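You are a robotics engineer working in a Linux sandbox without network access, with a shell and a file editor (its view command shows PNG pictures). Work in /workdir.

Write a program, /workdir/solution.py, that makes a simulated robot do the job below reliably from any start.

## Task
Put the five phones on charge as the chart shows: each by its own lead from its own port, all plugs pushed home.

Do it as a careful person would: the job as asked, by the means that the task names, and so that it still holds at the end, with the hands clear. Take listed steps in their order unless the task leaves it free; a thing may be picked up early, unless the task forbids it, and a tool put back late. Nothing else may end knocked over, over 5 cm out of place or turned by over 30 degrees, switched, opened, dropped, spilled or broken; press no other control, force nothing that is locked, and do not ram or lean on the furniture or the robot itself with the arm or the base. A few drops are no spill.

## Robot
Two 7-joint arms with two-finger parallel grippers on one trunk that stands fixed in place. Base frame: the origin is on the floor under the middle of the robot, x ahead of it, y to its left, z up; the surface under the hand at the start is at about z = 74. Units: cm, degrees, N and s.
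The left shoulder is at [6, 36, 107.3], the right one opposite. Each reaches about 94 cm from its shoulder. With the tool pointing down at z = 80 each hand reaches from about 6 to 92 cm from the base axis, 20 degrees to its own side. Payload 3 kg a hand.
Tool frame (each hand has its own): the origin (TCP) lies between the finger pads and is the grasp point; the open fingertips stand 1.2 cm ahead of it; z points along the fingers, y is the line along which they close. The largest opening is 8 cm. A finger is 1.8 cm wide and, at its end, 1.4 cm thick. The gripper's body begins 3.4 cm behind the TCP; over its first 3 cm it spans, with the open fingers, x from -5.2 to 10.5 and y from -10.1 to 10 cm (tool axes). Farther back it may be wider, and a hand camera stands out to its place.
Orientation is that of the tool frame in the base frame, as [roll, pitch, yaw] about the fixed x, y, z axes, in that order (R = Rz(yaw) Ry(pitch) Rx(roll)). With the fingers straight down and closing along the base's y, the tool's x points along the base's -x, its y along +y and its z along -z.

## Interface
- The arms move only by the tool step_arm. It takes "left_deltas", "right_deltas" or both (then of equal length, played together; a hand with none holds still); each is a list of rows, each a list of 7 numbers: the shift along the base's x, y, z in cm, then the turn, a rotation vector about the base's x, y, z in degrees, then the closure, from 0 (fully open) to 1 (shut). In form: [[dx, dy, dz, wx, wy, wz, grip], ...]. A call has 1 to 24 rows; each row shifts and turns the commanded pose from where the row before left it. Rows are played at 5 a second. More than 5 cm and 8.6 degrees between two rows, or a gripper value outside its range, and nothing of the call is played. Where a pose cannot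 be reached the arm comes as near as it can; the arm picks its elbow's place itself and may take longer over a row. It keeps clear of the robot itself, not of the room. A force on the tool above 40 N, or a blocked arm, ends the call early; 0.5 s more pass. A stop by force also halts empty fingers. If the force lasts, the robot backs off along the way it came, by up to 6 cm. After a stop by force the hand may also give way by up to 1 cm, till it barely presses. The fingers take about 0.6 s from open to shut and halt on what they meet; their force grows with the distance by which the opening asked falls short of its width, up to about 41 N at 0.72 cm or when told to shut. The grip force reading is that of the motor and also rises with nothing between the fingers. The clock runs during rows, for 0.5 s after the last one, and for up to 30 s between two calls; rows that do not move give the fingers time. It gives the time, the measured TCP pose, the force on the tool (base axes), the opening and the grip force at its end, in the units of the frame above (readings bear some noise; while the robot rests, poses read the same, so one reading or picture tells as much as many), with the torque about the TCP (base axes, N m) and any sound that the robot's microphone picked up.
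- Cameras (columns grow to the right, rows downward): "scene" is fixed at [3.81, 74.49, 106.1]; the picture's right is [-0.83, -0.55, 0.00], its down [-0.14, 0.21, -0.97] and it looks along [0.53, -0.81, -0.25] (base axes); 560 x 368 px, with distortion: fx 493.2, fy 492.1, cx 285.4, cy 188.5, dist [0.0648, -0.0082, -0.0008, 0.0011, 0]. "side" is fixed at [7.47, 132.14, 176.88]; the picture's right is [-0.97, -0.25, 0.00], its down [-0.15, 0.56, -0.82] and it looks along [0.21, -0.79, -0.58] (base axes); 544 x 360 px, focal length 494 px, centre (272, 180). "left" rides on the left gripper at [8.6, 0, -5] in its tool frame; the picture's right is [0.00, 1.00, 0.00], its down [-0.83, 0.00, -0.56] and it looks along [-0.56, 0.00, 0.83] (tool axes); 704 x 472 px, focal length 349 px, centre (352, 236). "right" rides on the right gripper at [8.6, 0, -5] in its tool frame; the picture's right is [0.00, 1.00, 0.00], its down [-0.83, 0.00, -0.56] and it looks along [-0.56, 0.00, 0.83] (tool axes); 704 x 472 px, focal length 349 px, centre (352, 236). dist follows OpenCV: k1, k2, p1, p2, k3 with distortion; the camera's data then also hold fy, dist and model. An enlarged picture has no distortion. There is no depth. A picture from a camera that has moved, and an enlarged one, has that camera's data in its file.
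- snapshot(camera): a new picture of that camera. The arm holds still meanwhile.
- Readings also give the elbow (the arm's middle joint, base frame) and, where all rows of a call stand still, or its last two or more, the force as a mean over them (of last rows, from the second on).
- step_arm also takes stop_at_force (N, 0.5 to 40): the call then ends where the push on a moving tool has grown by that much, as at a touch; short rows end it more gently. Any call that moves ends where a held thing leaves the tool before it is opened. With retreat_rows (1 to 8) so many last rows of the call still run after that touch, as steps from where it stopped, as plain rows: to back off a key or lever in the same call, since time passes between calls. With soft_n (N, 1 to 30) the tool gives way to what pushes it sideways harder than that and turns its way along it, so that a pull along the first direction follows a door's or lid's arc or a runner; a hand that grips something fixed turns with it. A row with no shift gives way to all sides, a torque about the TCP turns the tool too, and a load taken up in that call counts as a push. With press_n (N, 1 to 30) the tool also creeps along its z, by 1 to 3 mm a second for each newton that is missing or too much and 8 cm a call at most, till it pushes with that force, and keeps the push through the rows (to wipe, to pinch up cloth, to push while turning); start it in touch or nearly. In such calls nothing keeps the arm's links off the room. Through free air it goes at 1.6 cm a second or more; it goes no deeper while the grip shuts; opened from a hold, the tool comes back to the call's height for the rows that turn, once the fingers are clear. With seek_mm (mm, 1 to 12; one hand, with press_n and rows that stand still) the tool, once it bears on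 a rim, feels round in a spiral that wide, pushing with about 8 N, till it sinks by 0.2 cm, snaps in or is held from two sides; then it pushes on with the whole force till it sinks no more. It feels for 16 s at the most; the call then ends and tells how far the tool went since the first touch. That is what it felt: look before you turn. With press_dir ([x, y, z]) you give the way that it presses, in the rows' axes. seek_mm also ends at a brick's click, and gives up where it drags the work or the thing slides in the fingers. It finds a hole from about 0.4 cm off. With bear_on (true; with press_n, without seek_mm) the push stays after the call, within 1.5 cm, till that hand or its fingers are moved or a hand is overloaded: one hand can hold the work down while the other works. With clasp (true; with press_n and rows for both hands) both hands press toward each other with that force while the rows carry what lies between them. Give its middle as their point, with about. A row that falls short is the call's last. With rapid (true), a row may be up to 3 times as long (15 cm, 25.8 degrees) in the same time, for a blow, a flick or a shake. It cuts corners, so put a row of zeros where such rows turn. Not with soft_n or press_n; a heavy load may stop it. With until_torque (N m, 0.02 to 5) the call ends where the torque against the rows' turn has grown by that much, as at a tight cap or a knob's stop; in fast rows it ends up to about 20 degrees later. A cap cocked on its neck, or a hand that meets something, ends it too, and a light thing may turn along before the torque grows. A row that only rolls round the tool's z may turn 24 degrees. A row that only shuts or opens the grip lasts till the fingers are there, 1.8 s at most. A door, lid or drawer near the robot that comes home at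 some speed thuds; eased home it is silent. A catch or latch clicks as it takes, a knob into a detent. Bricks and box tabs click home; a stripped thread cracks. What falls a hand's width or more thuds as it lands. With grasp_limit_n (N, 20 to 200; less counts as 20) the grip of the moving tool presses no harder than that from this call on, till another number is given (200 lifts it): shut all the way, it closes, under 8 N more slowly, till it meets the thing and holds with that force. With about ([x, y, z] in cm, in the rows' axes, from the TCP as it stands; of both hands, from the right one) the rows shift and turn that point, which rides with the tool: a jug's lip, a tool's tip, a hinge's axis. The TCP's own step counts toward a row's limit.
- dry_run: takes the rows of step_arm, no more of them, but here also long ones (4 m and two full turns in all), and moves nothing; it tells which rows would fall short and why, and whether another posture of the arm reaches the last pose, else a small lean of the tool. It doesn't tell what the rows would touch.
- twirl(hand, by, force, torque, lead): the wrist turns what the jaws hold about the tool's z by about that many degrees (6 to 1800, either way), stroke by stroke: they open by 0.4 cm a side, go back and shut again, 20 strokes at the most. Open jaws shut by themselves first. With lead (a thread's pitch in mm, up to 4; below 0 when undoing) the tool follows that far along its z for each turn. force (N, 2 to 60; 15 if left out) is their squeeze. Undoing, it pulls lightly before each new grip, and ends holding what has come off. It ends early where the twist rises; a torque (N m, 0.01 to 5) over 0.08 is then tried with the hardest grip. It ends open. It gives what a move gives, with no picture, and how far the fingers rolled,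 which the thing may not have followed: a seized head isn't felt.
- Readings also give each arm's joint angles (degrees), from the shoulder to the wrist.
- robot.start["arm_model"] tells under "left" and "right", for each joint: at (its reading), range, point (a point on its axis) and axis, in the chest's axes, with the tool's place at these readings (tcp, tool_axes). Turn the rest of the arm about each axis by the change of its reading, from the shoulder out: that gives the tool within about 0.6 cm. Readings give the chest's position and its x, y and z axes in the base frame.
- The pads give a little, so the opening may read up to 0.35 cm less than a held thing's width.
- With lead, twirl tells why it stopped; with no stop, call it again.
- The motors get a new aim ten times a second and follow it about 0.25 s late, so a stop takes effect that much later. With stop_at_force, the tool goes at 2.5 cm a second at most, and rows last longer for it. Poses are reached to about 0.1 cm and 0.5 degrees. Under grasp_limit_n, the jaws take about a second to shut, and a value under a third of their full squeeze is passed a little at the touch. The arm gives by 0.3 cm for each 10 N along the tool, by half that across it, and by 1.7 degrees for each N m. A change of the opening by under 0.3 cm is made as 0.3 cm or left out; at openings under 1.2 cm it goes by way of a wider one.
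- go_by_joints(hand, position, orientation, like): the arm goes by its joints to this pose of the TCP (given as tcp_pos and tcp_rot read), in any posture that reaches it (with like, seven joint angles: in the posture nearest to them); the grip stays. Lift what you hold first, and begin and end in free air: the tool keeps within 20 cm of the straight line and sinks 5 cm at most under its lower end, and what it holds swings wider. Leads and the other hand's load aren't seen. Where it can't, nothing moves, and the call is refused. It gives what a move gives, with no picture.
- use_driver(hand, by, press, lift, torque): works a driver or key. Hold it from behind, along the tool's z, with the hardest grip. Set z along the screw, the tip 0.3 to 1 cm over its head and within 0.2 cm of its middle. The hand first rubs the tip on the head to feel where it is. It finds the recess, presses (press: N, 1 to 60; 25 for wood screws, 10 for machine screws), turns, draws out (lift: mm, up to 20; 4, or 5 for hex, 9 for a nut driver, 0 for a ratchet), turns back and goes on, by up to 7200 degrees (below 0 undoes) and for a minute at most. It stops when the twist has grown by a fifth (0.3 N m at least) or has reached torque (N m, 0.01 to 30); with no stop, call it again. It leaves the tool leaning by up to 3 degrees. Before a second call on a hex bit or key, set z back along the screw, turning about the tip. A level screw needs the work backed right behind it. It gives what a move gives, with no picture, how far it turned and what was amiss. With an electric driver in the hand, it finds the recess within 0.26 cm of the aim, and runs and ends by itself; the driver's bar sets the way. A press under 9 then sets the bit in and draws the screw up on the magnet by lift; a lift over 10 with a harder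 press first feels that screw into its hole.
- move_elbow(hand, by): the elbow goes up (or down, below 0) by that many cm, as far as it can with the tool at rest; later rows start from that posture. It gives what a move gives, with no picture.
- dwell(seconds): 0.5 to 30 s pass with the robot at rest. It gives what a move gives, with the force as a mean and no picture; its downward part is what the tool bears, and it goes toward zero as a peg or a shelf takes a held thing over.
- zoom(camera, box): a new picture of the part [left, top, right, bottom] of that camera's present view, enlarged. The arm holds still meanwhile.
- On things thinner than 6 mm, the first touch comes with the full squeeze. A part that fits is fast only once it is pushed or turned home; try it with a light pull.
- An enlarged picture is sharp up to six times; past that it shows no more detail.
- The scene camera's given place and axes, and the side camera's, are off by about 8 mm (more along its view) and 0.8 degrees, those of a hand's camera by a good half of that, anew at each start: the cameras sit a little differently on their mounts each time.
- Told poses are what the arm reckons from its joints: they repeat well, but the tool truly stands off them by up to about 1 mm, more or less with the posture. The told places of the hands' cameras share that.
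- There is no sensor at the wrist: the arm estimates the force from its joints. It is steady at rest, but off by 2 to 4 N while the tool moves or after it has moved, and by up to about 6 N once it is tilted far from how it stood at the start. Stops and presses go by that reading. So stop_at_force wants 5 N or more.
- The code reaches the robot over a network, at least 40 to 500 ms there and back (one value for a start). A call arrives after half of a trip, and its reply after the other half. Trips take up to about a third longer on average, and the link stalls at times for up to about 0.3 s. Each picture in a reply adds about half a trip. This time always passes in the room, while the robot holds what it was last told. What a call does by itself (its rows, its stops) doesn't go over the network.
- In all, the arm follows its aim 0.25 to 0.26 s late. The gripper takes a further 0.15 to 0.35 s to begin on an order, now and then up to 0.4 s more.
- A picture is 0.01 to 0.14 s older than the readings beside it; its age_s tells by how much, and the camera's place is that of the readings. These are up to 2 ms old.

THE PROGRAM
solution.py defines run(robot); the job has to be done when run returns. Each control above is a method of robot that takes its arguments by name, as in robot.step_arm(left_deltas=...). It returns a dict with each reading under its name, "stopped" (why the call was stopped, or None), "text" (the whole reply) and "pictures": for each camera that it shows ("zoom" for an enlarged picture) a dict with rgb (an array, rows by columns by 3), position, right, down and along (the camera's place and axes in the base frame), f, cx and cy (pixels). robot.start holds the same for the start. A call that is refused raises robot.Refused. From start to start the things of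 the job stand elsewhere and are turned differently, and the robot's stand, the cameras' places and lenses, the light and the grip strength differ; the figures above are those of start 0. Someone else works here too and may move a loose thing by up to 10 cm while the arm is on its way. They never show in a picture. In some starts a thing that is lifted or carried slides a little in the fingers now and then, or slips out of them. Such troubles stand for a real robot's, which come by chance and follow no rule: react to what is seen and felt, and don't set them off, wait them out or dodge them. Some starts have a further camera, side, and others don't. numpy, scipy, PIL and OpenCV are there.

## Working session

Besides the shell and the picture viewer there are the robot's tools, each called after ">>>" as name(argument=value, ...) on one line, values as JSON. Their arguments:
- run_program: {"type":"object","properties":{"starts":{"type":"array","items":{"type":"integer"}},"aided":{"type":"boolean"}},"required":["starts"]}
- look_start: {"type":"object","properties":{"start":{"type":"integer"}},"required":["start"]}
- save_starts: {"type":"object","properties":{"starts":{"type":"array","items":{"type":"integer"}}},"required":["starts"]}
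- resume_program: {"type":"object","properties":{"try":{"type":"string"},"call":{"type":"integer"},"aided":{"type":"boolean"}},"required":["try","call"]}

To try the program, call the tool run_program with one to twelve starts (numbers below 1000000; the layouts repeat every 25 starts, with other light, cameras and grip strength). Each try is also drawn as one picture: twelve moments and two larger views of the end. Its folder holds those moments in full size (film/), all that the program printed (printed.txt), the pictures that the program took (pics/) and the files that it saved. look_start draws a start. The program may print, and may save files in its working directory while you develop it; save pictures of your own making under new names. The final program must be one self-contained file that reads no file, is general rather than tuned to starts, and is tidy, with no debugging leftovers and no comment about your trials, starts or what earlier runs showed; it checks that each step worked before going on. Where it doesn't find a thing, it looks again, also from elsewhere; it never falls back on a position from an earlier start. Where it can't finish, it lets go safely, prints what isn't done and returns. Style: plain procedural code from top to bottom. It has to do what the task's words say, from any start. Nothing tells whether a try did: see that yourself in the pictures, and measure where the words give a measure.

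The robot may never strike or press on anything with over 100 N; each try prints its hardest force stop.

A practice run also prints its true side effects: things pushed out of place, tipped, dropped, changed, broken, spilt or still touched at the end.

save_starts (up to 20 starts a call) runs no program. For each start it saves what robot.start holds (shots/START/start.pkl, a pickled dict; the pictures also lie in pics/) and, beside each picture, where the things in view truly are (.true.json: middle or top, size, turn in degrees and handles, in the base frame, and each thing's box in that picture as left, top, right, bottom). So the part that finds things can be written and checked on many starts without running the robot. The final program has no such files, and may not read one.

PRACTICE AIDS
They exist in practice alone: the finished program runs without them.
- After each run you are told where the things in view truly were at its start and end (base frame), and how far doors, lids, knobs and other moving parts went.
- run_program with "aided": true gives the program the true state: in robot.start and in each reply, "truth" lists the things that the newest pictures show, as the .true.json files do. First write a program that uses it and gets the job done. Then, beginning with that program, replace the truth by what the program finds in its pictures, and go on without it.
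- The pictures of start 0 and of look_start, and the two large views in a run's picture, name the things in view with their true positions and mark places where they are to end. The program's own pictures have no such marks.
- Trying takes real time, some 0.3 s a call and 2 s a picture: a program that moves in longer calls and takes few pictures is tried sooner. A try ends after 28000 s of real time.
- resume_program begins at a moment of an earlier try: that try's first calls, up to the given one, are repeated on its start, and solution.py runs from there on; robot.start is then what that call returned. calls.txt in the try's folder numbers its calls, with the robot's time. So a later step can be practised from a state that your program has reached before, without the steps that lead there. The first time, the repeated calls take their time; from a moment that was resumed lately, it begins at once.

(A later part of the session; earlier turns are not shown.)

```bash
cd /workdir && python3 - <<'E'
import glob
fs=sorted(glob.glob('src/*.py'))
for i,f in enumerate(fs):
    s=open(f).read().strip('\n')
    open(f,'w').write(('' if i==0 else '\n\n')+s+'\n')
E
python3 build.py final && cat solution.py | sed -n 1,560p
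```

```text
1421 lines
"""Puts five phones on charge as the chart shows. Units: cm, degrees, N; base frame."""
from collections import Counter
from types import SimpleNamespace

import cv2
import numpy as np
from scipy.ndimage import distance_transform_edt, median_filter
from scipy.optimize import linear_sum_assignment
from scipy.spatial.transform import Rotation

HANDS = ("left", "right")
SIDE = {"left": 1, "right": -1}
UP = np.array([0.0, 0.0, 1.0])

# The robot's hand, in its tool frame.
CAMERA_AT = np.array([8.6, 0.0, -5.05])
CAMERA_AXES = np.array([[0.0, 1.0, 0.0], [-0.8276, 0.0, -0.5613], [-0.5613, 0.0, 0.8276]])
SIGHT_LINE = np.array([-0.8, 0.0, 1.0, 0.0, 0.0, 0.0])
AXES = ("right", "down", "along")
TIP = 1.2
FULL_OPENING = 8.0
FINGER = ((0.0, 1.43), (1.8, 1.6), (2.5, 2.1), (3.5, 2.6), (4.6, 2.6))
SHOULDER, NEAREST, FARTHEST = (6.0, 36.0), 30.0, 78.0
PAD_DEPTH, PAD_EDGE_DEPTH, PAD_EDGE_DROP = 10.12, 9.6, 3.18

# The things of the job.
TABLE = 74.0
SOCKET_Z = TABLE + 3.2
PHONE_TOP = TABLE + 3.9
CHARGER_TOP = TABLE + 5.4
PORT_PITCH = 3.6
CABLE = 0.38
BODY, BEVEL, CORNER = 2.4, 0.08, 0.26
SLEEVE, SLEEVE_RADIUS = 0.9, 0.235
PLUG_SCORE = 1.7
PLUGS = {"flat": dict(width=1.6, height=0.9, nose=0.9, held=1.485, hole=(1.34, 0.58), rim=0.06),
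         "oval": dict(width=1.3, height=0.8, nose=0.7, held=1.19, hole=(0.98, 0.40), rim=0.06)}

# The way of working.
GRIP_BACK = 0.2
CARRY_Z = TABLE + 6.8
HOOK_PITCHES = (22.0, 24.0)
PINCH_OPENING, LIGHT_PINCH = 1.4, 0.18
TRIES = 12
PROBES = ((0, 0.02), (0, 0.17), (0, -0.13), (0.12, 0.02), (-0.12, 0.02), (0, 0.32), (0, -0.28))

# Colours as (lightness, red against green, blue against yellow), in log ratios to the table top.
LEAD_TONES = {"blue": (0.04, -0.26, 0.60), "pink": (0.18, 0.28, 0.11), "white": (0.38, -0.04, 0.12),
              "orange": (-0.23, 0.55, -0.95), "green": (-0.09, -0.58, 0.23)}
PHONE_TONES = {"red": (-0.7, 0.99, -0.53), "teal": (-0.55, -0.95, 0.59), "yellow": (-0.35, 0.14, -1.31),
               "purple": (-0.55, 0.30, 0.67), "grey": (-0.13, -0.06, 0.17)}


# ---------------------------------------------------------------- geometry

def heading(yaw):
    return np.array([np.cos(np.radians(yaw)), np.sin(np.radians(yaw)), 0.0])


def bearing(vector):
    return float(np.degrees(np.arctan2(vector[1], vector[0])))


def wrap(angle):
    return (angle + 180.0) % 360.0 - 180.0


def turned(yaw=0.0, pitch=0.0, roll=0.0):
    """Rotation of a thing whose x points along yaw and rises by pitch."""
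    return Rotation.from_euler("xyz", [roll, -pitch, yaw], degrees=True)


def hand_turn(yaw=0.0, pitch=0.0, roll=0.0):
    """Tool rotation with the fingers down and the camera looking along yaw, turned as in turned()."""
    return turned(yaw, pitch, roll) * Rotation.from_euler("xyz", [180, 0, 180], degrees=True)


def pose_at(place, yaw=0.0, pitch=0.0, roll=0.0):
    """A pose, of a hand or of a plug: [x, y, z, yaw, pitch, roll]."""
    return np.array([*place, yaw, pitch, roll], float)


def raised(pose, z):
    return np.array([pose[0], pose[1], z, *pose[3:]])


def camera_over(place, pitch=-34.0):
    """Hand pose that puts its camera at place; by default the camera looks straight down."""
    return pose_at(np.asarray(place, float) - hand_turn(0.0, pitch).apply(CAMERA_AT), 0.0, pitch)


def project(pic, points):
    offset = np.asarray(points, float) - pic["position"]
    depth = np.maximum(offset @ pic["along"], 1e-3)
    return np.stack([pic["cx"] + pic["f"] * (offset @ pic["right"]) / depth,
                     pic["cy"] + pic["f"] * (offset @ pic["down"]) / depth], -1)


def sample(image, pixels):
    """Image values at the given [column, row] places; nan outside the picture."""
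    flat = np.asarray(pixels, np.float32).reshape(-1, 2)
    rows = np.zeros((-(-len(flat) // 1024) * 1024, 2), np.float32)
    rows[:len(flat)] = flat
    values = cv2.remap(image.astype(np.float32), rows.reshape(-1, 1024, 2), None, cv2.INTER_LINEAR,
                       borderMode=cv2.BORDER_CONSTANT, borderValue=(np.nan,) * 4)
    return values.reshape(len(rows), -1)[:len(flat)].reshape(np.shape(pixels)[:-1] + image.shape[2:])


def grid_points(xs, ys, z):
    x, y = np.meshgrid(xs, ys, indexing="ij")
    return np.dstack([x, y, np.full_like(x, z)])


def tones(rgb, table_rgb):
    ratio = np.log((np.asarray(rgb, np.float32) + 4) / (np.asarray(table_rgb, np.float32) + 4))
    red, green, blue = ratio[..., 0], ratio[..., 1], ratio[..., 2]
    return np.stack([(red + green + blue) / 3, red - green, blue - (red + green) / 2], -1)


def ramp(value, low, high):
    return np.clip((value - low) / (high - low), 0.0, 1.0)


def hue_share(tone, wanted, spread=22.0):
    """How much of the wanted colour a pixel holds: 0 for the table or another hue, 1 for all of it."""
    strength = np.hypot(tone[..., 1], tone[..., 2]) / np.hypot(wanted[1], wanted[2])
    off = wrap(np.degrees(np.arctan2(tone[..., 2], tone[..., 1]) - np.arctan2(wanted[2], wanted[1])))
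    return np.nan_to_num(np.minimum(strength, 1.0) * ramp(np.abs(off), spread + 6, spread - 6))


def table_colour(pic, near, far):
    """Colour of the table top between two values of x, below the camera."""
    strip = grid_points(np.linspace(near, far, 30), pic["position"][1] + np.linspace(-14, 14, 60), TABLE)
    return np.nanmedian(sample(pic["rgb"], project(pic, strip)).reshape(-1, 3), axis=0)


# ---------------------------------------------------------------- moving and looking

def tool_pose(place, turn):
    roll, drop, yaw = (turn * hand_turn().inv()).as_euler("xyz", degrees=True)
    return pose_at(place, yaw, -drop, roll)


def hand_pose(job, hand):
    return tool_pose(job.reading[hand + "_tcp_pos"],
                     Rotation.from_euler("xyz", job.reading[hand + "_tcp_rot"], degrees=True))


def from_shoulder(hand, points):
    return np.asarray(points)[..., :2] - [SHOULDER[0], SHOULDER[1] * SIDE[hand]]


def kept_in_reach(hand, poses, nearest=NEAREST, farthest=FARTHEST):
    """The poses, shifted where need be into the ring round the shoulder in which the arm works at ease."""
    poses, offset = np.array(poses), from_shoulder(hand, poses)
    distance = np.linalg.norm(offset, axis=-1, keepdims=True)
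    poses[..., :2] += offset * (np.clip(distance, nearest, farthest) / distance - 1)
    return poses


def rows_through(job, hand, goals, pace):
    """Rows that take a hand through the goal poses, at most pace cm each."""
    rows, start = [], hand_pose(job, hand)
    for goal in goals:
        ends = np.linalg.norm(from_shoulder(hand, [start, goal]), axis=1)
        for count in range(1, 1000):
            way = kept_in_reach(hand, np.linspace(start, goal, count + 1), min(*ends, NEAREST), max(*ends, FARTHEST))
            steps = np.diff(way, axis=0)
            if np.linalg.norm(steps[:, :3], axis=1).max() <= pace and np.abs(steps[0, 3:]).sum() <= 8.4:
                break
        for a, b in zip(way, way[1:]):
            turn = (hand_turn(*b[3:]) * hand_turn(*a[3:]).inv()).as_rotvec(degrees=True)
            rows.append([float(value) for value in (*(b[:3] - a[:3]), *turn, job.closure[hand])])
        start = goal
    return rows


def still_row(job, hand):
    return [0.0] * 6 + [float(job.closure[hand])]


def play(job, rows, **options):
    """Plays the hands' rows together; True unless a call was stopped."""
    count = max(map(len, rows.values()))
    rows = {hand: own + [still_row(job, hand)] * (count - len(own)) for hand, own in rows.items()}
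    for first in range(0, count, 24):
        job.reading = job.robot.step_arm(**{hand + "_deltas": own[first:first + 24] for hand, own in rows.items()},
                                         **options)
        if job.reading["stopped"]:
            return False
    return True


def stands_at(job, hand, pose):
    miss = hand_pose(job, hand) - pose
    return np.linalg.norm(miss[:3]) < 0.5 and np.abs(miss[3:]).max() < 3.0


def move(job, hand, *goals, pace=4.5, **options):
    """Moves a hand through the goal poses; True if it stands at the last one."""
    return play(job, {hand: rows_through(job, hand, goals, pace)}, **options) and stands_at(job, hand, goals[-1])


def swing(job, hand, pose):
    """Takes a hand through free air to pose, with its elbow upright and so off the walls; True if it got there."""
    toward = bearing(from_shoulder(hand, pose))
    upright = [-SIDE[hand] * toward, 0.0, 0.0, 130.0, 0.0, 50.0, SIDE[hand] * float(pose[3] - toward)]
    try:
        job.reading = job.robot.go_by_joints(hand=hand, position=pose[:3].tolist(), like=upright,
                                             orientation=hand_turn(*pose[3:]).as_euler("xyz", degrees=True).tolist())
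    except job.robot.Refused:
        return move(job, hand, pose)
    return stands_at(job, hand, pose)


def shift(job, hand, way, pace, **options):
    """Shifts a hand in a straight line from where it stands; True unless the call was stopped."""
    return move(job, hand, hand_pose(job, hand) + np.r_[way, 0, 0, 0], pace=pace, **options)


def set_opening(job, hand, opening):
    """Opens or shuts the fingers where they are; gives the opening that they come to."""
    job.closure[hand] = 1.0 - opening / FULL_OPENING
    play(job, {hand: [still_row(job, hand)]})
    return job.reading[hand + "_gripper_width"]


def picture(job, hand, held=False):
    """A picture of a hand's camera with its mount error taken out; with held, enlarged about the fingertips."""
    if held:
        f, cx, cy = (job.lens[hand][key] for key in ("f", "cx", "cy"))
        box = [int(value) for value in (cx - 0.42 * f, cy + 0.11 * f, cx + 0.42 * f, cy + 0.67 * f)]
        pic = job.robot.zoom(camera=hand, box=box)["pictures"]["zoom"]
    else:
        pic = job.robot.snapshot(camera=hand)["pictures"][hand]
    turn = Rotation.from_matrix(np.array([pic[axis] for axis in AXES]).T @ CAMERA_AXES)
    pose = tool_pose(pic["position"] - turn.apply(CAMERA_AT), turn)
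    return corrected(dict(pic, table=job.table[hand], pose=pose), job.mount[hand])


def corrected(pic, error):
    right, down, along = (np.asarray(pic[axis], float) for axis in AXES)
    return dict(pic, position=pic["position"] + error[0] * right + error[1] * down + error[2] * along,
                right=right + error[3] * down, down=down - error[3] * right, along=along)


def pad_pictures(job, hand):
    """Enlarged pictures of a hand's two open pads."""
    f, cx, cy = (job.lens[hand][key] for key in ("f", "cx", "cy"))
    boxes = [[cx + middle * f - 0.31 * f, cy + 0.18 * f, cx + middle * f + 0.31 * f, cy + 0.6 * f]
             for middle in (-0.42, 0.42)]
    return [job.robot.zoom(camera=hand, box=[int(value) for value in box])["pictures"]["zoom"] for box in boxes]


# ---------------------------------------------------------------- cameras, phones, charger and chart

def pad_corner(pic, inward):
    """Slopes of the rays to a finger pad's innermost point and to the edge at its tip, or None."""
    light = cv2.GaussianBlur(pic["rgb"].astype(np.float32).max(2), (0, 0), 1.5)
    dark, bright = np.percentile(light, [8, 70])
    pad = cv2.morphologyEx((light < dark + 0.4 * (bright - dark)).astype(np.uint8), cv2.MORPH_OPEN,
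                           np.ones((15, 15), np.uint8))
    count, labels, stats, _ = cv2.connectedComponentsWithStats(pad)
    if count < 2:
        return None
    pad = labels == 1 + np.argmax(stats[1:, cv2.CC_STAT_AREA])
    top = np.argmax(pad.any(1))
    columns = np.nonzero(pad[top:top + int(0.13 * pic["f"])].any(0))[0]
    inner = columns.max() if inward > 0 else columns.min()
    span = (inner - inward * np.linspace(0.05, 0.09, 20) * pic["f"]).astype(int)
    if top < 3 or not 3 < inner < pad.shape[1] - 4 or span.min() < 0 or span.max() >= pad.shape[1]:
        return None
    edge = np.median(np.argmax(pad[:, span], axis=0))
    return (inner - pic["cx"]) / pic["f"], (edge - pic["cy"]) / pic["f"]


def mount_error(first, second):
    """Where a hand camera truly sits (right, down, along, roll), from pictures of its two open pads."""
    a, b = pad_corner(first, 1), pad_corner(second, -1)
    if a is None or b is None:
        return None
    depth = FULL_OPENING / (b[0] - a[0])
    along = PAD_DEPTH - depth
    error = np.array([-depth * (a[0] + b[0]) / 2, PAD_EDGE_DROP - (PAD_EDGE_DEPTH - along) * (a[1] + b[1]) / 2,
                      along, (a[1] - b[1]) / (b[0] - a[0] + 0.14)])
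    error[0] += error[3] * 3.9
    return error if (np.abs(error) < [1.4, 1.4, 2.6, 0.035]).all() else None


def case_template(step):
    """Weights that answer to the near end of a phone's case seen from above; anchored at its socket."""
    x, y = np.meshgrid(np.arange(-1.0, 6.0, step), np.arange(-4.4, 4.41, step), indexing="ij")
    ahead, aside = 1.0 - x, np.abs(y) - 2.5
    outside = np.hypot(np.maximum(ahead, 0), np.maximum(aside, 0)) + np.minimum(np.maximum(ahead, aside), 0) - 1.0
    parts = []
    for part in (x < 0.9, (x > 1.5) & (y > 0), (x > 1.5) & (y < 0)):
        ring = part & (outside < 0.0) & (outside > -0.4)
        flank = part & (((outside > 0.25) & (outside < 0.7)) | ((outside < -0.65) & (outside > -1.1)))
        parts.append((ring / ring.sum() - flank / flank.sum()).astype(np.float32))
    return parts, (int(round(4.4 / step)), int(round(1.0 / step)))


def find_phones(pics):
    """Rough socket place of each phone that the pictures from above show, by its case's colour."""
    step = 0.1
    xs, ys = np.arange(35.0, 92.0, step), np.arange(-70.0, 70.0, step)
    parts, anchor = case_template(step)
    found = {}
    for pic in pics:
        tone = tones(sample(pic["rgb"], project(pic, grid_points(xs, ys, PHONE_TOP - 0.1))), pic["table"])
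        for name, wanted in PHONE_TONES.items():
            if name == "grey":
                neutral = ramp(np.hypot(tone[..., 1] - wanted[1], tone[..., 2] - wanted[2]), 0.2, 0.08)
                share = np.nan_to_num(neutral * ramp(tone[..., 0], -0.8, -0.25))
            else:
                share = ramp(hue_share(tone, wanted, 16.0), 0.35, 0.8)
            answers = np.array([cv2.filter2D(share.astype(np.float32), -1, part, anchor=anchor) for part in parts])
            score = (answers.min(0) + answers.mean(0)) / 2
            i, j = np.unravel_index(score.argmax(), score.shape)
            if score[i, j] > max(0.25, found.get(name, (0.0,))[0]):
                found[name] = (float(score[i, j]), np.array([xs[i], ys[j], SOCKET_Z]))
    return {name: place for name, (_, place) in found.items()}


def find_ports(pic, front, middle):
    """Rough places of the charger's five ports, from left to right, in a picture of its face; or None."""
    step = 0.05
    xs, ys = front + np.arange(-5.0, 5.0, step), middle + np.arange(-14.0, 14.0, step)
    light = np.log(pic["rgb"].astype(np.float32).mean(2) + 4)
    level = {rise: np.nan_to_num(sample(light, project(pic, grid_points(xs, ys, SOCKET_Z + rise))))
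             for rise in (-0.9, -0.5, -0.15, 0.15, 0.5)}
    inside = cv2.dilate(cv2.blur(np.maximum(level[-0.15], level[0.15]), (5, 1)), np.ones((1, 15), np.uint8))
    beside = cv2.blur((level[-0.15] + level[0.15]) / 2, (5, 1))
    around = [cv2.blur(level[rise], (21, 1)) for rise in (-0.9, -0.5, 0.5)]
    darker = np.min(around + [np.roll(beside, 19, 1), np.roll(beside, -19, 1)], axis=0) - inside
    darker = np.clip(darker, -0.1, 0.3)
    best = (0.05, None)
    for yaw in np.arange(-12.0, 12.1, 1.0):
        offsets = np.outer(PORT_PITCH * np.arange(2, -3, -1), heading(yaw + 90))
        score = np.mean([np.roll(darker, -np.round(o[:2] / step).astype(int), (0, 1)) for o in offsets], axis=0)
        score = cv2.GaussianBlur(score, (0, 0), 1.5)
        i, j = np.unravel_index(score.argmax(), score.shape)
        if score[i, j] > best[0]:
            best = (score[i, j], np.array([xs[i], ys[j], SOCKET_Z]) + offsets)
    return best[1]


def sight_socket(pic, place, kind, search):
    """Point of a socket's face, close to place, at which the picture shows its hole, and how clear that is."""
    step = 0.01
    size = PLUGS[kind]
    half = np.array(size["hole"]) / 2
    across, upward = (np.arange(-reach, reach, step) for reach in half + size["rim"] + search + 0.05)
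    points = place + across[:, None] * heading(90) + upward[:, None, None] * UP
    face = cv2.GaussianBlur(np.log(sample(pic["rgb"], project(pic, points)) + 12), (0, 0), 1.2)
    edges = []
    for axis, window in ((1, (1, int(1.5 * half[1] / step))), (0, (int(1.5 * half[0] / step), 1))):
        slope = cv2.blur(np.nan_to_num(np.gradient(face, axis=axis)), window)
        edges.append(np.sqrt(np.linalg.norm(slope, axis=2) + 1e-4))
    sides = []
    for axis, edge, reach in ((1, edges[0], half[0]), (0, edges[1], half[1])):
        for sign in (-1, 1):
            sides.append(sum(np.roll(edge, sign * int(round(r / step)), axis) for r in (reach, reach + size["rim"])))
    score = np.mean(sides, axis=0) + 0.5 * np.min(sides, axis=0)
    inner = np.ix_(np.abs(upward) <= search, np.abs(across) <= search)
    score = cv2.GaussianBlur(score, (0, 0), 1.0)[inner]
    i, j = np.unravel_index(score.argmax(), score.shape)
    return points[inner][i, j], float(score[i, j] / np.median(score))


def at_height(pic, point, z):
    """The point of the camera's ray through point that lies at height z."""
    ray = point - pic["position"]
    return pic["position"] + ray * (z - pic["position"][2]) / ray[2]


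def port_boxes(tone):
    """The chart's five dark port labels, top row first, as (middle, half of the long side) in pixels."""
    light = cv2.GaussianBlur(tone[..., 0], (0, 0), 0.8)
    paper = cv2.morphologyEx(light, cv2.MORPH_CLOSE, np.ones((45, 45), np.uint8))
    dark = (light < paper - 0.6) & (np.hypot(tone[..., 1], tone[..., 2]) < 0.45)
    boxes = []
    for outline in cv2.findContours(dark.astype(np.uint8), cv2.RETR_LIST, cv2.CHAIN_APPROX_SIMPLE)[0]:
        middle, (a, b), angle = cv2.minAreaRect(outline)
        if a < b:
            a, b, angle = b, a, angle + 90
        axis = heading(angle)[:2] * np.sign(heading(angle)[0])
        if 40 < a < 160 and 1.8 < a / max(b, 1) < 3.6 and axis[0] > 0.9 and cv2.contourArea(outline) > 0.8 * a * b:
            boxes.append((np.array(middle), axis * a / 2))
    for middle, half in boxes:
        column = [box for box in boxes if abs(box[0][0] - middle[0]) < 1.2 * half[0]
                  and abs(box[0][1] - middle[1]) < 3.2 * half[0]]
        column.sort(key=lambda box: -box[0][1])
        if len(column) == 4:
            last, half = 2 * column[3][0] - column[2][0], column[3][1]
            even = np.ptp(np.diff([box[0][1] for box in column])) < 0.3 * half[0]
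            if even and np.mean(sample(dark, last + np.outer(np.linspace(-0.9, 0.9, 40), half)) > 0.5) > 0.4:
                column.append((last, half))
        if len(column) == 5:
            return column
    return None


def read_chart(pic):
    """(lead, phone) for ports 1 to 5, from the colours drawn in each row of the chart; or None."""
    tone = tones(pic["rgb"], pic["table"])
    boxes = port_boxes(tone)
    if boxes is None:
        return None
    columns = []
    for palette, plain, start, end in ((LEAD_TONES, "white", 1.1, 4.0), (PHONE_TONES, "grey", 4.5, 6.5)):
        names = list(palette)
        shares = np.zeros((5, 5))
        for row, (middle, half) in enumerate(boxes):
            along, across = np.meshgrid(np.linspace(start, end, 90), np.linspace(-0.4, 0.4, 25))
            band = sample(tone, middle - along[..., None] * half + across[..., None] * [-half[1], half[0]])
            shares[row] = [0.0 if name == plain else np.mean(hue_share(band, palette[name]) > 0.55) for name in names]
        rows, chosen = linear_sum_assignment(-shares)
        if np.sort(shares[rows, chosen])[1] < 0.04:
            return None
        columns.append([names[k] for k in chosen])
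    return list(zip(*columns))


# ---------------------------------------------------------------- leads on the table

def fixture_boxes(job):
    """The phones, their racks and the charger, as (lowest corner, highest corner)."""
    boxes = []
    for x, y, _ in job.phones.values():
        boxes.append(([x, y - 3.5, SOCKET_Z - 0.7], [x + 15, y + 3.5, PHONE_TOP]))
        boxes.append(([x + 1.4, y - 4.6, TABLE], [x + 15, y + 4.6, PHONE_TOP]))
    low, high = job.ports.min(0), job.ports.max(0)
    boxes.append(([low[0], low[1] - 2.6, TABLE], [high[0] + 12, high[1] + 2.6, CHARGER_TOP]))
    boxes.append(([low[0] + 1, low[1] - 6, TABLE], [high[0] + 12, high[1] + 6, TABLE + 0.6]))
    return np.array(boxes)


def seated_box(job, end, tail):
    """The room that a plug takes up in its socket, with so many cm behind its body."""
    size = PLUGS[end[1]]
    half = np.array([0.0, size["width"], size["height"]]) / 2
    return np.array([job.sockets[end] - half - [BODY + tail, 0, 0], job.sockets[end] + half])


def hidden_by(pic, boxes):
    """Mask of the pixels that show the hand's own fingers or one of the boxes."""
    hidden = np.zeros(pic["rgb"].shape[:2], np.uint8)
    fingertip = project(pic, pic["pose"][:3] + hand_turn(*pic["pose"][3:]).apply([0.95, 0, TIP]))
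    hidden[max(int(fingertip[1] - 0.05 * pic["f"]), 0):] = 1
    for low, high in boxes:
        corners = np.array(np.meshgrid(*zip(low - 0.25, high + 0.25))).reshape(3, -1).T
        corners = np.clip(project(pic, corners), -1e4, 1e4).astype(np.int32)
        cv2.fillConvexPoly(hidden, cv2.convexHull(corners), 1)
    return hidden


def lead_shares(tone):
    shares = {lead: hue_share(tone, wanted) for lead, wanted in LEAD_TONES.items() if lead != "white"}
    tint = np.hypot(tone[..., 1] - LEAD_TONES["white"][1], tone[..., 2] - LEAD_TONES["white"][2])
    shares["white"] = np.nan_to_num(ramp(tone[..., 0], 0.04, 0.24) * ramp(tint, 0.24, 0.16))
    return shares


def table_edge(pic, front):
    """x of the table's near edge, from a picture taken above it."""
    xs = front + np.arange(-36.0, -15.0, 0.1)
    strip = sample(pic["rgb"], project(pic, grid_points(xs, pic["position"][1] + np.arange(-16.0, 16.0, 0.2), TABLE)))
    tone = median_filter(np.median(np.nan_to_num(tones(strip, pic["table"])), axis=1), (31, 1)) * [0.4, 1, 1]
    jump = np.linalg.norm(tone[6:] - tone[:-6], axis=1)
    steps = np.nonzero(jump > max(0.1, 0.4 * jump.max()))[0]
    return float(xs[steps.max()] + 0.1 if len(steps) else xs[0])


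def top_view(job, pics, low, high, step, height=0.6):
    """Map of a part of the table: for each lead, how much of its colour each cell shows."""
    xs, ys = np.arange(low[0], high[0], step), np.arange(low[1], high[1], step)
    points = grid_points(xs, ys, TABLE + height)
    boxes = list(fixture_boxes(job)) + [seated_box(job, end, 0.3) for end in job.seated]
    tone = np.full(points.shape, np.nan, np.float32)
    nearest = np.full(points.shape[:2], np.inf)
    for pic in pics:
        pixels = project(pic, points)
        seen = (sample(hidden_by(pic, boxes), pixels) < 0.01) & (points[..., 0] > job.edge + 0.3)
        if seen.sum() < 100:
            continue
        rgb = sample(cv2.GaussianBlur(pic["rgb"].astype(np.float32), (0, 0), pic["f"] / 700), pixels)
        closest = distance_transform_edt(~seen, return_distances=False, return_indices=True)
        coarse = cv2.resize(rgb[tuple(closest)], None, fx=step / 0.3, fy=step / 0.3, interpolation=cv2.INTER_AREA)
        table = cv2.medianBlur(np.pad(coarse, ((11, 11), (11, 11), (0, 0)), "reflect").astype(np.uint8), 23)
        table = cv2.resize(cv2.blur(table.astype(np.float32), (3, 3))[11:-11, 11:-11], seen.shape[::-1])
        aside = np.where(seen, np.abs(points[..., 1] - pic["position"][1]), np.inf)
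        tone[aside < nearest] = tones(rgb, table + 0.5)[aside < nearest]
        nearest = np.minimum(nearest, aside)
    return SimpleNamespace(points=points, step=step, shares=lead_shares(tone), seen=np.isfinite(nearest))


def read_map(view, layer, points):
    cells = (np.asarray(points)[..., :2] - view.points[0, 0, :2]) / view.step
    return np.nan_to_num(sample(layer, cells[..., ::-1]))


def laid_out(place, yaw, along, across):
    """Grid of points about place, with rows along the heading yaw and columns across it."""
    return place + np.asarray(along)[:, None, None] * heading(yaw) + np.asarray(across)[:, None] * heading(yaw + 90)


def plug_template(width, step):
    """Weights for a plug seen from above: its body and tail count for it, a cable past its nose against."""
    fine = step / 4
    along, across = np.meshgrid(np.arange(-3.2, 3.2, fine) + fine / 2, np.arange(-1.0, 1.0, fine) + fine / 2,
                                indexing="ij")
    half = np.select([along > 2.2, along > BODY / 2, along > -BODY / 2, along > -2.1], [0.22, 0, width / 2, 0.28], 0.15)
    weights = ((np.abs(across) < half) * np.where(along > 2.2, -1, 1)).astype(np.float32)
    return cv2.resize(weights, None, fx=0.25, fy=0.25, interpolation=cv2.INTER_AREA) * step ** 2


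def fit_plug(view, lead, near):
    """The plug outline that best matches the lead's colour about a point."""
    own = view.shares[lead]
    covered = np.max([share for name, share in view.shares.items() if name != lead], axis=0)
    value = np.where(view.seen, 2 * own - 1 + 0.8 * (1 - own) * ramp(covered, 0.4, 0.8), 0.0)
    along, across = np.arange(-4.4, 4.4, view.step), np.arange(-1.8, 1.8, view.step)
    best = SimpleNamespace(score=-np.inf, yaw=0.0)
    for turns, widths in ((np.arange(0, 360, 10), (0.85, 1.3, 1.6)), (np.arange(-8, 9), np.arange(0.8, 1.81, 0.1))):
        templates = [plug_template(width, view.step) for width in widths]
        for yaw in best.yaw + turns:
            points = laid_out(near, yaw, along, across)
            patch = read_map(view, value, points)
            for width, template in zip(widths, templates):
                _, score, _, (j, i) = cv2.minMaxLoc(cv2.matchTemplate(patch, template, cv2.TM_CCORR))
                if score > best.score:
                    place = (points[i, j] + points[i + template.shape[0] - 1, j + template.shape[1] - 1]) / 2
                    best = SimpleNamespace(lead=lead, score=score, place=place, yaw=wrap(yaw), width=width)
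    return best


def find_plugs(view):
    """The loose plugs in a map, the clearest first."""
    plugs = []
    for lead, share in view.shares.items():
        thick = cv2.GaussianBlur(share.astype(np.float32), (0, 0), 0.45 / view.step)
        own = []
        for _ in range(5):
            peak = view.points[np.unravel_index(thick.argmax(), thick.shape)]
            if thick.max() < 0.48:
                break
            plug = fit_plug(view, lead, peak)
            thick[np.linalg.norm(view.points - peak, axis=2) < 2.0] = 0
            if plug.score > PLUG_SCORE and all(np.linalg.norm(plug.place - other.place) > 2.0 for other in own):
                own.append(plug)
        plugs += own
    return sorted(plugs, key=lambda plug: -plug.score)


# ---------------------------------------------------------------- a plug in the fingers

def ring(x, width, height, corner, count):
    """Points evenly round a rounded rectangle across a plug's axis, and the outline's direction at each."""
    angle = np.radians(np.arange(0.5, 361.0))
```

```bash
cd /workdir && sed -n 425,800p solution.py
```

```text
# ---------------------------------------------------------------- leads on the table

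def fixture_boxes(job):
    """The phones, their racks and the charger, as (lowest corner, highest corner)."""
    boxes = []
    for x, y, _ in job.phones.values():
        boxes.append(([x, y - 3.5, SOCKET_Z - 0.7], [x + 15, y + 3.5, PHONE_TOP]))
        boxes.append(([x + 1.4, y - 4.6, TABLE], [x + 15, y + 4.6, PHONE_TOP]))
    low, high = job.ports.min(0), job.ports.max(0)
    boxes.append(([low[0], low[1] - 2.6, TABLE], [high[0] + 12, high[1] + 2.6, CHARGER_TOP]))
    boxes.append(([low[0] + 1, low[1] - 6, TABLE], [high[0] + 12, high[1] + 6, TABLE + 0.6]))
    return np.array(boxes)


def seated_box(job, end, tail):
    """The room that a plug takes up in its socket, with so many cm behind its body."""
    size = PLUGS[end[1]]
    half = np.array([0.0, size["width"], size["height"]]) / 2
    return np.array([job.sockets[end] - half - [BODY + tail, 0, 0], job.sockets[end] + half])


def hidden_by(pic, boxes):
    """Mask of the pixels that show the hand's own fingers or one of the boxes."""
    hidden = np.zeros(pic["rgb"].shape[:2], np.uint8)
    fingertip = project(pic, pic["pose"][:3] + hand_turn(*pic["pose"][3:]).apply([0.95, 0, TIP]))
    hidden[max(int(fingertip[1] - 0.05 * pic["f"]), 0):] = 1
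    for low, high in boxes:
        corners = np.array(np.meshgrid(*zip(low - 0.25, high + 0.25))).reshape(3, -1).T
        corners = np.clip(project(pic, corners), -1e4, 1e4).astype(np.int32)
        cv2.fillConvexPoly(hidden, cv2.convexHull(corners), 1)
    return hidden


def lead_shares(tone):
    shares = {lead: hue_share(tone, wanted) for lead, wanted in LEAD_TONES.items() if lead != "white"}
    tint = np.hypot(tone[..., 1] - LEAD_TONES["white"][1], tone[..., 2] - LEAD_TONES["white"][2])
    shares["white"] = np.nan_to_num(ramp(tone[..., 0], 0.04, 0.24) * ramp(tint, 0.24, 0.16))
    return shares


def table_edge(pic, front):
    """x of the table's near edge, from a picture taken above it."""
    xs = front + np.arange(-36.0, -15.0, 0.1)
    strip = sample(pic["rgb"], project(pic, grid_points(xs, pic["position"][1] + np.arange(-16.0, 16.0, 0.2), TABLE)))
    tone = median_filter(np.median(np.nan_to_num(tones(strip, pic["table"])), axis=1), (31, 1)) * [0.4, 1, 1]
    jump = np.linalg.norm(tone[6:] - tone[:-6], axis=1)
    steps = np.nonzero(jump > max(0.1, 0.4 * jump.max()))[0]
    return float(xs[steps.max()] + 0.1 if len(steps) else xs[0])


def top_view(job, pics, low, high, step, height=0.6):
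    """Map of a part of the table: for each lead, how much of its colour each cell shows."""
    xs, ys = np.arange(low[0], high[0], step), np.arange(low[1], high[1], step)
    points = grid_points(xs, ys, TABLE + height)
    boxes = list(fixture_boxes(job)) + [seated_box(job, end, 0.3) for end in job.seated]
    tone = np.full(points.shape, np.nan, np.float32)
    nearest = np.full(points.shape[:2], np.inf)
    for pic in pics:
        pixels = project(pic, points)
        seen = (sample(hidden_by(pic, boxes), pixels) < 0.01) & (points[..., 0] > job.edge + 0.3)
        if seen.sum() < 100:
            continue
        rgb = sample(cv2.GaussianBlur(pic["rgb"].astype(np.float32), (0, 0), pic["f"] / 700), pixels)
        closest = distance_transform_edt(~seen, return_distances=False, return_indices=True)
        coarse = cv2.resize(rgb[tuple(closest)], None, fx=step / 0.3, fy=step / 0.3, interpolation=cv2.INTER_AREA)
        table = cv2.medianBlur(np.pad(coarse, ((11, 11), (11, 11), (0, 0)), "reflect").astype(np.uint8), 23)
        table = cv2.resize(cv2.blur(table.astype(np.float32), (3, 3))[11:-11, 11:-11], seen.shape[::-1])
        aside = np.where(seen, np.abs(points[..., 1] - pic["position"][1]), np.inf)
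        tone[aside < nearest] = tones(rgb, table + 0.5)[aside < nearest]
        nearest = np.minimum(nearest, aside)
    return SimpleNamespace(points=points, step=step, shares=lead_shares(tone), seen=np.isfinite(nearest))


def read_map(view, layer, points):
    cells = (np.asarray(points)[..., :2] - view.points[0, 0, :2]) / view.step
    return np.nan_to_num(sample(layer, cells[..., ::-1]))


def laid_out(place, yaw, along, across):
    """Grid of points about place, with rows along the heading yaw and columns across it."""
    return place + np.asarray(along)[:, None, None] * heading(yaw) + np.asarray(across)[:, None] * heading(yaw + 90)


def plug_template(width, step):
    """Weights for a plug seen from above: its body and tail count for it, a cable past its nose against."""
    fine = step / 4
    along, across = np.meshgrid(np.arange(-3.2, 3.2, fine) + fine / 2, np.arange(-1.0, 1.0, fine) + fine / 2,
                                indexing="ij")
    half = np.select([along > 2.2, along > BODY / 2, along > -BODY / 2, along > -2.1], [0.22, 0, width / 2, 0.28], 0.15)
    weights = ((np.abs(across) < half) * np.where(along > 2.2, -1, 1)).astype(np.float32)
    return cv2.resize(weights, None, fx=0.25, fy=0.25, interpolation=cv2.INTER_AREA) * step ** 2


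def fit_plug(view, lead, near):
    """The plug outline that best matches the lead's colour about a point."""
    own = view.shares[lead]
    covered = np.max([share for name, share in view.shares.items() if name != lead], axis=0)
    value = np.where(view.seen, 2 * own - 1 + 0.8 * (1 - own) * ramp(covered, 0.4, 0.8), 0.0)
    along, across = np.arange(-4.4, 4.4, view.step), np.arange(-1.8, 1.8, view.step)
    best = SimpleNamespace(score=-np.inf, yaw=0.0)
    for turns, widths in ((np.arange(0, 360, 10), (0.85, 1.3, 1.6)), (np.arange(-8, 9), np.arange(0.8, 1.81, 0.1))):
        templates = [plug_template(width, view.step) for width in widths]
        for yaw in best.yaw + turns:
            points = laid_out(near, yaw, along, across)
            patch = read_map(view, value, points)
            for width, template in zip(widths, templates):
                _, score, _, (j, i) = cv2.minMaxLoc(cv2.matchTemplate(patch, template, cv2.TM_CCORR))
                if score > best.score:
                    place = (points[i, j] + points[i + template.shape[0] - 1, j + template.shape[1] - 1]) / 2
                    best = SimpleNamespace(lead=lead, score=score, place=place, yaw=wrap(yaw), width=width)
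    return best


def find_plugs(view):
    """The loose plugs in a map, the clearest first."""
    plugs = []
    for lead, share in view.shares.items():
        thick = cv2.GaussianBlur(share.astype(np.float32), (0, 0), 0.45 / view.step)
        own = []
        for _ in range(5):
            peak = view.points[np.unravel_index(thick.argmax(), thick.shape)]
            if thick.max() < 0.48:
                break
            plug = fit_plug(view, lead, peak)
            thick[np.linalg.norm(view.points - peak, axis=2) < 2.0] = 0
            if plug.score > PLUG_SCORE and all(np.linalg.norm(plug.place - other.place) > 2.0 for other in own):
                own.append(plug)
        plugs += own
    return sorted(plugs, key=lambda plug: -plug.score)


# ---------------------------------------------------------------- a plug in the fingers

def ring(x, width, height, corner, count):
    """Points evenly round a rounded rectangle across a plug's axis, and the outline's direction at each."""
    angle = np.radians(np.arange(0.5, 361.0))
    outline = np.stack([np.sign(wave) * (side / 2 - corner) + corner * wave
                        for wave, side in ((np.cos(angle), width), (np.sin(angle), height))])
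    length = np.r_[0, np.cumsum(np.linalg.norm(np.diff(outline), axis=0))]
    marks = np.linspace(0, length[-1], count, endpoint=False)
    points, further = (np.stack([np.full(count, x)] + [np.interp(marks + on, length, part) for part in outline], 1)
                       for on in (0, 0.01))
    return points, (further - points) / 0.01


def plug_edges(kind, roll):
    """The edges of a plug that show from behind and above, as (weight, points, directions) about its middle."""
    width, height, rear = PLUGS[kind]["width"], PLUGS[kind]["height"], -BODY / 2
    parts = ((1.5, ring(rear + BEVEL, width, height, CORNER, 48), (-0.3, 2)),
             (1.0, ring(rear + BEVEL, width, height, CORNER, 48), (-2, -0.3)),
             (1.0, ring(rear, width - 2 * BEVEL, height - 2 * BEVEL, CORNER - BEVEL, 48), (-2, 0.1)),
             (1.5, ring(-rear - BEVEL, width, height, CORNER, 48), (-2, -0.5)),
             (0.7, ring(rear - SLEEVE, 2 * SLEEVE_RADIUS, 2 * SLEEVE_RADIUS, SLEEVE_RADIUS, 20), (-2, 0.1)))
    edges = []
    for weight, outline, (least, most) in parts:
        points, directions = (turned(roll=roll).apply(part) for part in outline)
        shown = (least < directions[:, 1]) & (directions[:, 1] < most)
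        shown &= (directions[:, 1] < 0.1) | (np.abs(points[:, 1]) > 0.4)
        edges.append((weight, points[shown], directions[shown]))
    return edges


def edge_strength(pic, tensor, points, directions, middles):
    """How strong the picture's edges are along the given ones, for each of the plug's supposed middles."""
    along = project(pic, middles.mean(0) + points + 0.01 * directions) - project(pic, middles.mean(0) + points)
    u, v = (along / np.linalg.norm(along, axis=1)[:, None]).T
    seen = np.nan_to_num(sample(tensor, project(pic, middles[:, None] + points)))
    return np.maximum(seen[..., 0] * v * v - 2 * seen[..., 1] * u * v + seen[..., 2] * u * u, 0) ** 0.25


def fit_held_plug(first, pic, kind, guess=(GRIP_BACK, 0, -0.75), rolls=range(-45, 46, 15)):
    """Pose of a held plug relative to the hand, from the edges that two of its pictures have in common. Its distance
    from the camera shows only weakly, so places as far off as guess are preferred."""
    back, place = turned(*pic["pose"][3:]).inv(), pic["pose"][:3]
    pic = dict(pic, position=back.apply(pic["position"] - place), **{axis: back.apply(pic[axis]) for axis in AXES})
    (down, right), (down_too, right_too) = (
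        np.gradient(cv2.GaussianBlur(np.log(one["rgb"] + np.float32(12)), (0, 0), 1.0), axis=(0, 1))
        for one in (first, pic))
    sharp = np.stack([right * right_too, (right * down_too + down * right_too) / 2, down * down_too], -1).sum(2)
    across = np.maximum((cv2.blur(down, (41, 1)) * cv2.blur(down_too, (41, 1))).sum(2), 0) ** 0.25
    best = pose_at(guess)
    ray = (best[:3] - pic["position"]) / np.linalg.norm(best[:3] - pic["position"])
    axes = np.array([ray, np.cross(ray, heading(90)), heading(90)])
    stages = ((2.0, (0.3, 0.04, 0.07), (4, 22, 1), np.arange(-22, 23, 2), rolls),
              (0.8, (0.1, 0.02, 0.03), (4, 5, 3), np.arange(-3, 4), (-5, 0, 5)),
              (0.3, (0.04, 0.01, 0.01), (4, 3, 3), np.arange(-1, 1.1, 0.5), (0,)))
    for blur, steps, counts, pitches, turns in stages:
        tensor, most = cv2.GaussianBlur(sharp, (0, 0), blur), -np.inf
        shifts = np.meshgrid(*(step * np.arange(-count, count + 1) for step, count in zip(steps, counts)))
        middles, pitches = best[:3] + np.reshape(shifts, (3, -1)).T @ axes, best[4] + pitches
        for roll in best[5] + np.array(turns):
            edges = plug_edges(kind, roll)
            back_line = np.outer(np.arange(-0.8, 0.95, 0.05), heading(0)) + UP * PLUGS[kind]["height"] / 2
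            for pitch in pitches:
                turn = turned(0, pitch)
                score = sum(weight * edge_strength(pic, tensor, turn.apply(points), turn.apply(ways), middles).mean(1)
                            for weight, points, ways in edges)
                score -= np.nan_to_num(sample(across, project(pic, middles[:, None] + turn.apply(back_line)))).max(1)
                score *= 1 - 0.4 * ((middles - guess) @ ray) ** 2
                if score.max() > most:
                    most, best = score.max(), pose_at(middles[score.argmax()], 0, pitch, roll)
    return best


# ---------------------------------------------------------------- getting to know the bench

def overview_poses(job):
    """Poses from which the two hand cameras see the table in front of the phones between them."""
    return {hand: camera_over([job.front - 15, job.middle + 22 * SIDE[hand], TABLE + 36], -25.0) for hand in HANDS}


def park(job, hand):
    """Takes a hand up and aside, so that the other one has the whole table."""
    swing(job, hand, pose_at([50.0, SIDE[hand] * max(32.0, SIDE[hand] * job.middle + 30), TABLE + 52]))


def look_from(job, poses):
    """Takes the hands to their poses, the lower one first; gives their pictures from there."""
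    for hand in sorted(poses, key=lambda hand: hand_pose(job, hand)[2]):
        swing(job, hand, poses[hand])
    return [picture(job, hand) for hand in poses]


def note_phones(job, found):
    job.phones.update(found)
    places = np.array(list(job.phones.values()))
    job.front = float(np.median(places[:, 0]))
    job.middle = float(places[:, 1].min() + places[:, 1].max()) / 2


def first_look(job):
    """Finds the phones roughly, from wherever the bench stands; True if all were seen."""
    for x, y, pitch in ((50, 0, 0), (50, 0, -14), (54, 8, 0), (54, -8, 0), (50, 8, -14), (50, -8, -14)):
        poses = {hand: pose_at([x, y + 21 * SIDE[hand] - 2, TABLE + 31], 0, pitch) for hand in HANDS}
        pics = look_from(job, poses)
        for hand, pic in zip(HANDS, pics):
            job.table[hand] = pic["table"] = table_colour(pic, 44, 50)
        found = find_phones(pics)
        if found:
            note_phones(job, found)
        if len(job.phones) == len(PHONE_TONES):
            return True
    return False


def calibrate_cameras(job):
    for shift in (0, -3, 2):
        for hand in [hand for hand in HANDS if not job.mount[hand].any()]:
            swing(job, hand, camera_over([job.front - 20 + shift, job.middle + (22 + shift) * SIDE[hand], TABLE + 28]))
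            error = mount_error(*pad_pictures(job, hand))
            if error is not None:
                job.mount[hand] = error


def sight(pic, place, kind, search):
    """A socket's place made exact from a picture of its face; None if its hole isn't clear."""
    for _ in range(2):
        point, clarity = sight_socket(pic, place, kind, search)
        place = at_height(pic, point, SOCKET_Z)
    return place if clarity > 1.4 else None


def survey_phones(job):
    """Finds the phones' sockets from above and then from the front; True if all were seen."""
    pics = look_from(job, overview_poses(job))
    for hand, pic in zip(HANDS, pics):
        job.table[hand] = pic["table"] = table_colour(pic, job.front - 24, job.front - 6)
    job.edge = max(table_edge(pic, job.front) for pic in pics)
    job.resting = find_phones(pics)
    note_phones(job, job.resting)
    wanted = set(job.phones)
    for back, aside in ((5, 0), (7, 3), (7, -3)):
        groups = {hand: [name for name in wanted if (job.phones[name][1] - job.middle) * SIDE[hand] > 0]
                  for hand in HANDS}
        poses = {hand: pose_at([job.front - back, np.mean([job.phones[name][1] for name in names]) + aside,
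                                TABLE + 11], 0, 20) for hand, names in groups.items() if names}
        for hand, pic in zip(poses, look_from(job, poses)):
            for name in groups[hand]:
                place = sight(pic, job.phones[name], "oval", 0.7)
                if place is not None:
                    note_phones(job, {name: place})
                    wanted.remove(name)
        if not wanted:
            break
    return not wanted


def survey_charger(job):
    """Finds the ports in the widest gap between the phones, and reads the chart behind them."""
    ys = np.sort([place[1] for place in job.phones.values()])
    gap = np.argmax(np.diff(ys))
    middle = (ys[gap] + ys[gap + 1]) / 2
    hand, other = HANDS if middle > 0 else HANDS[::-1]
    move(job, other, raised(hand_pose(job, other), TABLE + 20))
    park(job, other)
    for back, aside in ((5, 0), (7, 2), (4, -2)):
        pic, = look_from(job, {hand: pose_at([job.front - back, middle + aside, TABLE + 12], 0, 20)})
        rough = find_ports(pic, job.front, middle)
        if rough is not None:
            exact = [sight(pic, place, "flat", 0.4) for place in rough]
            misses = [place - guess for place, guess in zip(exact, rough) if place is not None]
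            job.ports = rough + (np.median(misses, axis=0) if len(misses) > 2 else 0)
            break
    for back, z, pitch in ((10, 32, 33), (0, 36, 18), (6, 34, 30), (14, 33, 36), (8, 29, 38)):
        pic, = look_from(job, {hand: camera_over([job.front - back, middle, TABLE + z], pitch)})
        job.chart = read_chart(pic)
        if job.chart:
            break
    return job.ports is not None and job.chart is not None


def survey(job):
    """Finds every socket, and which end of which lead belongs in it; gives what wasn't found, if anything."""
    if not first_look(job):
        return "the five phones"
    calibrate_cameras(job)
    survey_phones(job)
    if not survey_charger(job):
        return "the charger's ports or the chart"
    for port, (lead, phone) in zip(job.ports, job.chart):
        job.sockets[lead, "flat"], job.sockets[lead, "oval"] = port, job.phones[phone]
    return None


def overview(job):
    """Checks the phones and the seated plugs; gives a map of the table before them, with the loose plugs on it."""
    pics = look_from(job, overview_poses(job))
    shifts = {name: place - job.resting[name] for name, place in find_phones(pics).items() if name in job.resting}
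    drawn_out = {name: -x for name, (x, y, _) in shifts.items() if -13 < x < -0.55 and abs(y) < 1.0}
    for end in job.snapped:
        shares = [share for share in (seated_share(job, pic, end) for pic in pics) if share is not None]
        if shares and max(shares) < 0.3:
            job.seated.discard(end)
        elif shares and max(shares) > 0.6:
            job.seated.add(end)
    view = top_view(job, pics, [job.edge, job.middle - 54], [job.front + 3, job.middle + 54], 0.1)
    view.plugs, view.drawn_out = find_plugs(view), drawn_out
    return view


def seated_share(job, pic, end):
    """How much of the lead's colour a picture shows where its plug's body belongs; None if that is out of view."""
    body = laid_out(job.sockets[end] + [-1.4, 0, 0.3], 0, np.linspace(-0.6, 0.6, 7), np.linspace(-0.3, 0.3, 5))
    table = laid_out(job.sockets[end] * [1, 1, 0] + [-3, 0, TABLE], 0, np.linspace(-3, 0, 15), np.linspace(-5, 5, 40))
    body, table = (sample(pic["rgb"], project(pic, points)).reshape(-1, 3) for points in (body, table))
    if np.isnan(table).any() or np.isnan(body).any():
        return None
    return np.mean(lead_shares(tones(body, np.median(table, axis=0)))[end[0]] > 0.4)


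# ---------------------------------------------------------------- planning a hold

def hand_outline(opening):
    """Points on the fingers and on the underside of the gripper's body and camera, in the tool frame."""
    fingers = [(x, sign * y, TIP - back) for back, thick in FINGER for x in (-0.95, 0, 0.95) for sign in (-1, 1)
               for y in opening / 2 + np.linspace(0, thick, 3)]
    body = [(x, y, -3.4) for x in np.linspace(-5.2, 3.5, 7) for y in np.linspace(-10.1, 10.1, 13)]
    camera = [(x, y, -3.7) for x in (5, 7, 9, 10.5) for y in (-3, 0, 3)]
    return np.array(fingers + body + camera)


def clearance(job, pose, opening):
    """Least distance of the hand from the fixtures and the seated plugs as it comes to pose along its fingers."""
    boxes = np.array(list(fixture_boxes(job)) + [seated_box(job, end, 3.0) for end in job.seated])
    turn = hand_turn(*pose[3:])
    points = np.concatenate([turn.apply(hand_outline(opening) - [0, 0, back]) for back in range(6)]) + pose[:3]
    boxes = boxes[(boxes[:, 0] < points.max(0) + 1).all(1) & (boxes[:, 1] > points.min(0) - 1).all(1)]
    outside = np.maximum(np.maximum(boxes[:, None, 0] - points, points - boxes[:, None, 1]), 0)
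    return np.linalg.norm(outside, axis=2).min(initial=1.0)


def within_reach(job, hand, pose, spare=0.0):
    """Whether a hand can work at pose with its fingers down, and keep off the room's walls."""
    offset = from_shoulder(hand, pose)
    return (NEAREST + spare < np.linalg.norm(offset) < FARTHEST - spare and abs(pose[1] - job.middle) < 50
            and -160 < SIDE[hand] * (pose[3] - bearing(offset)) < 140)
```

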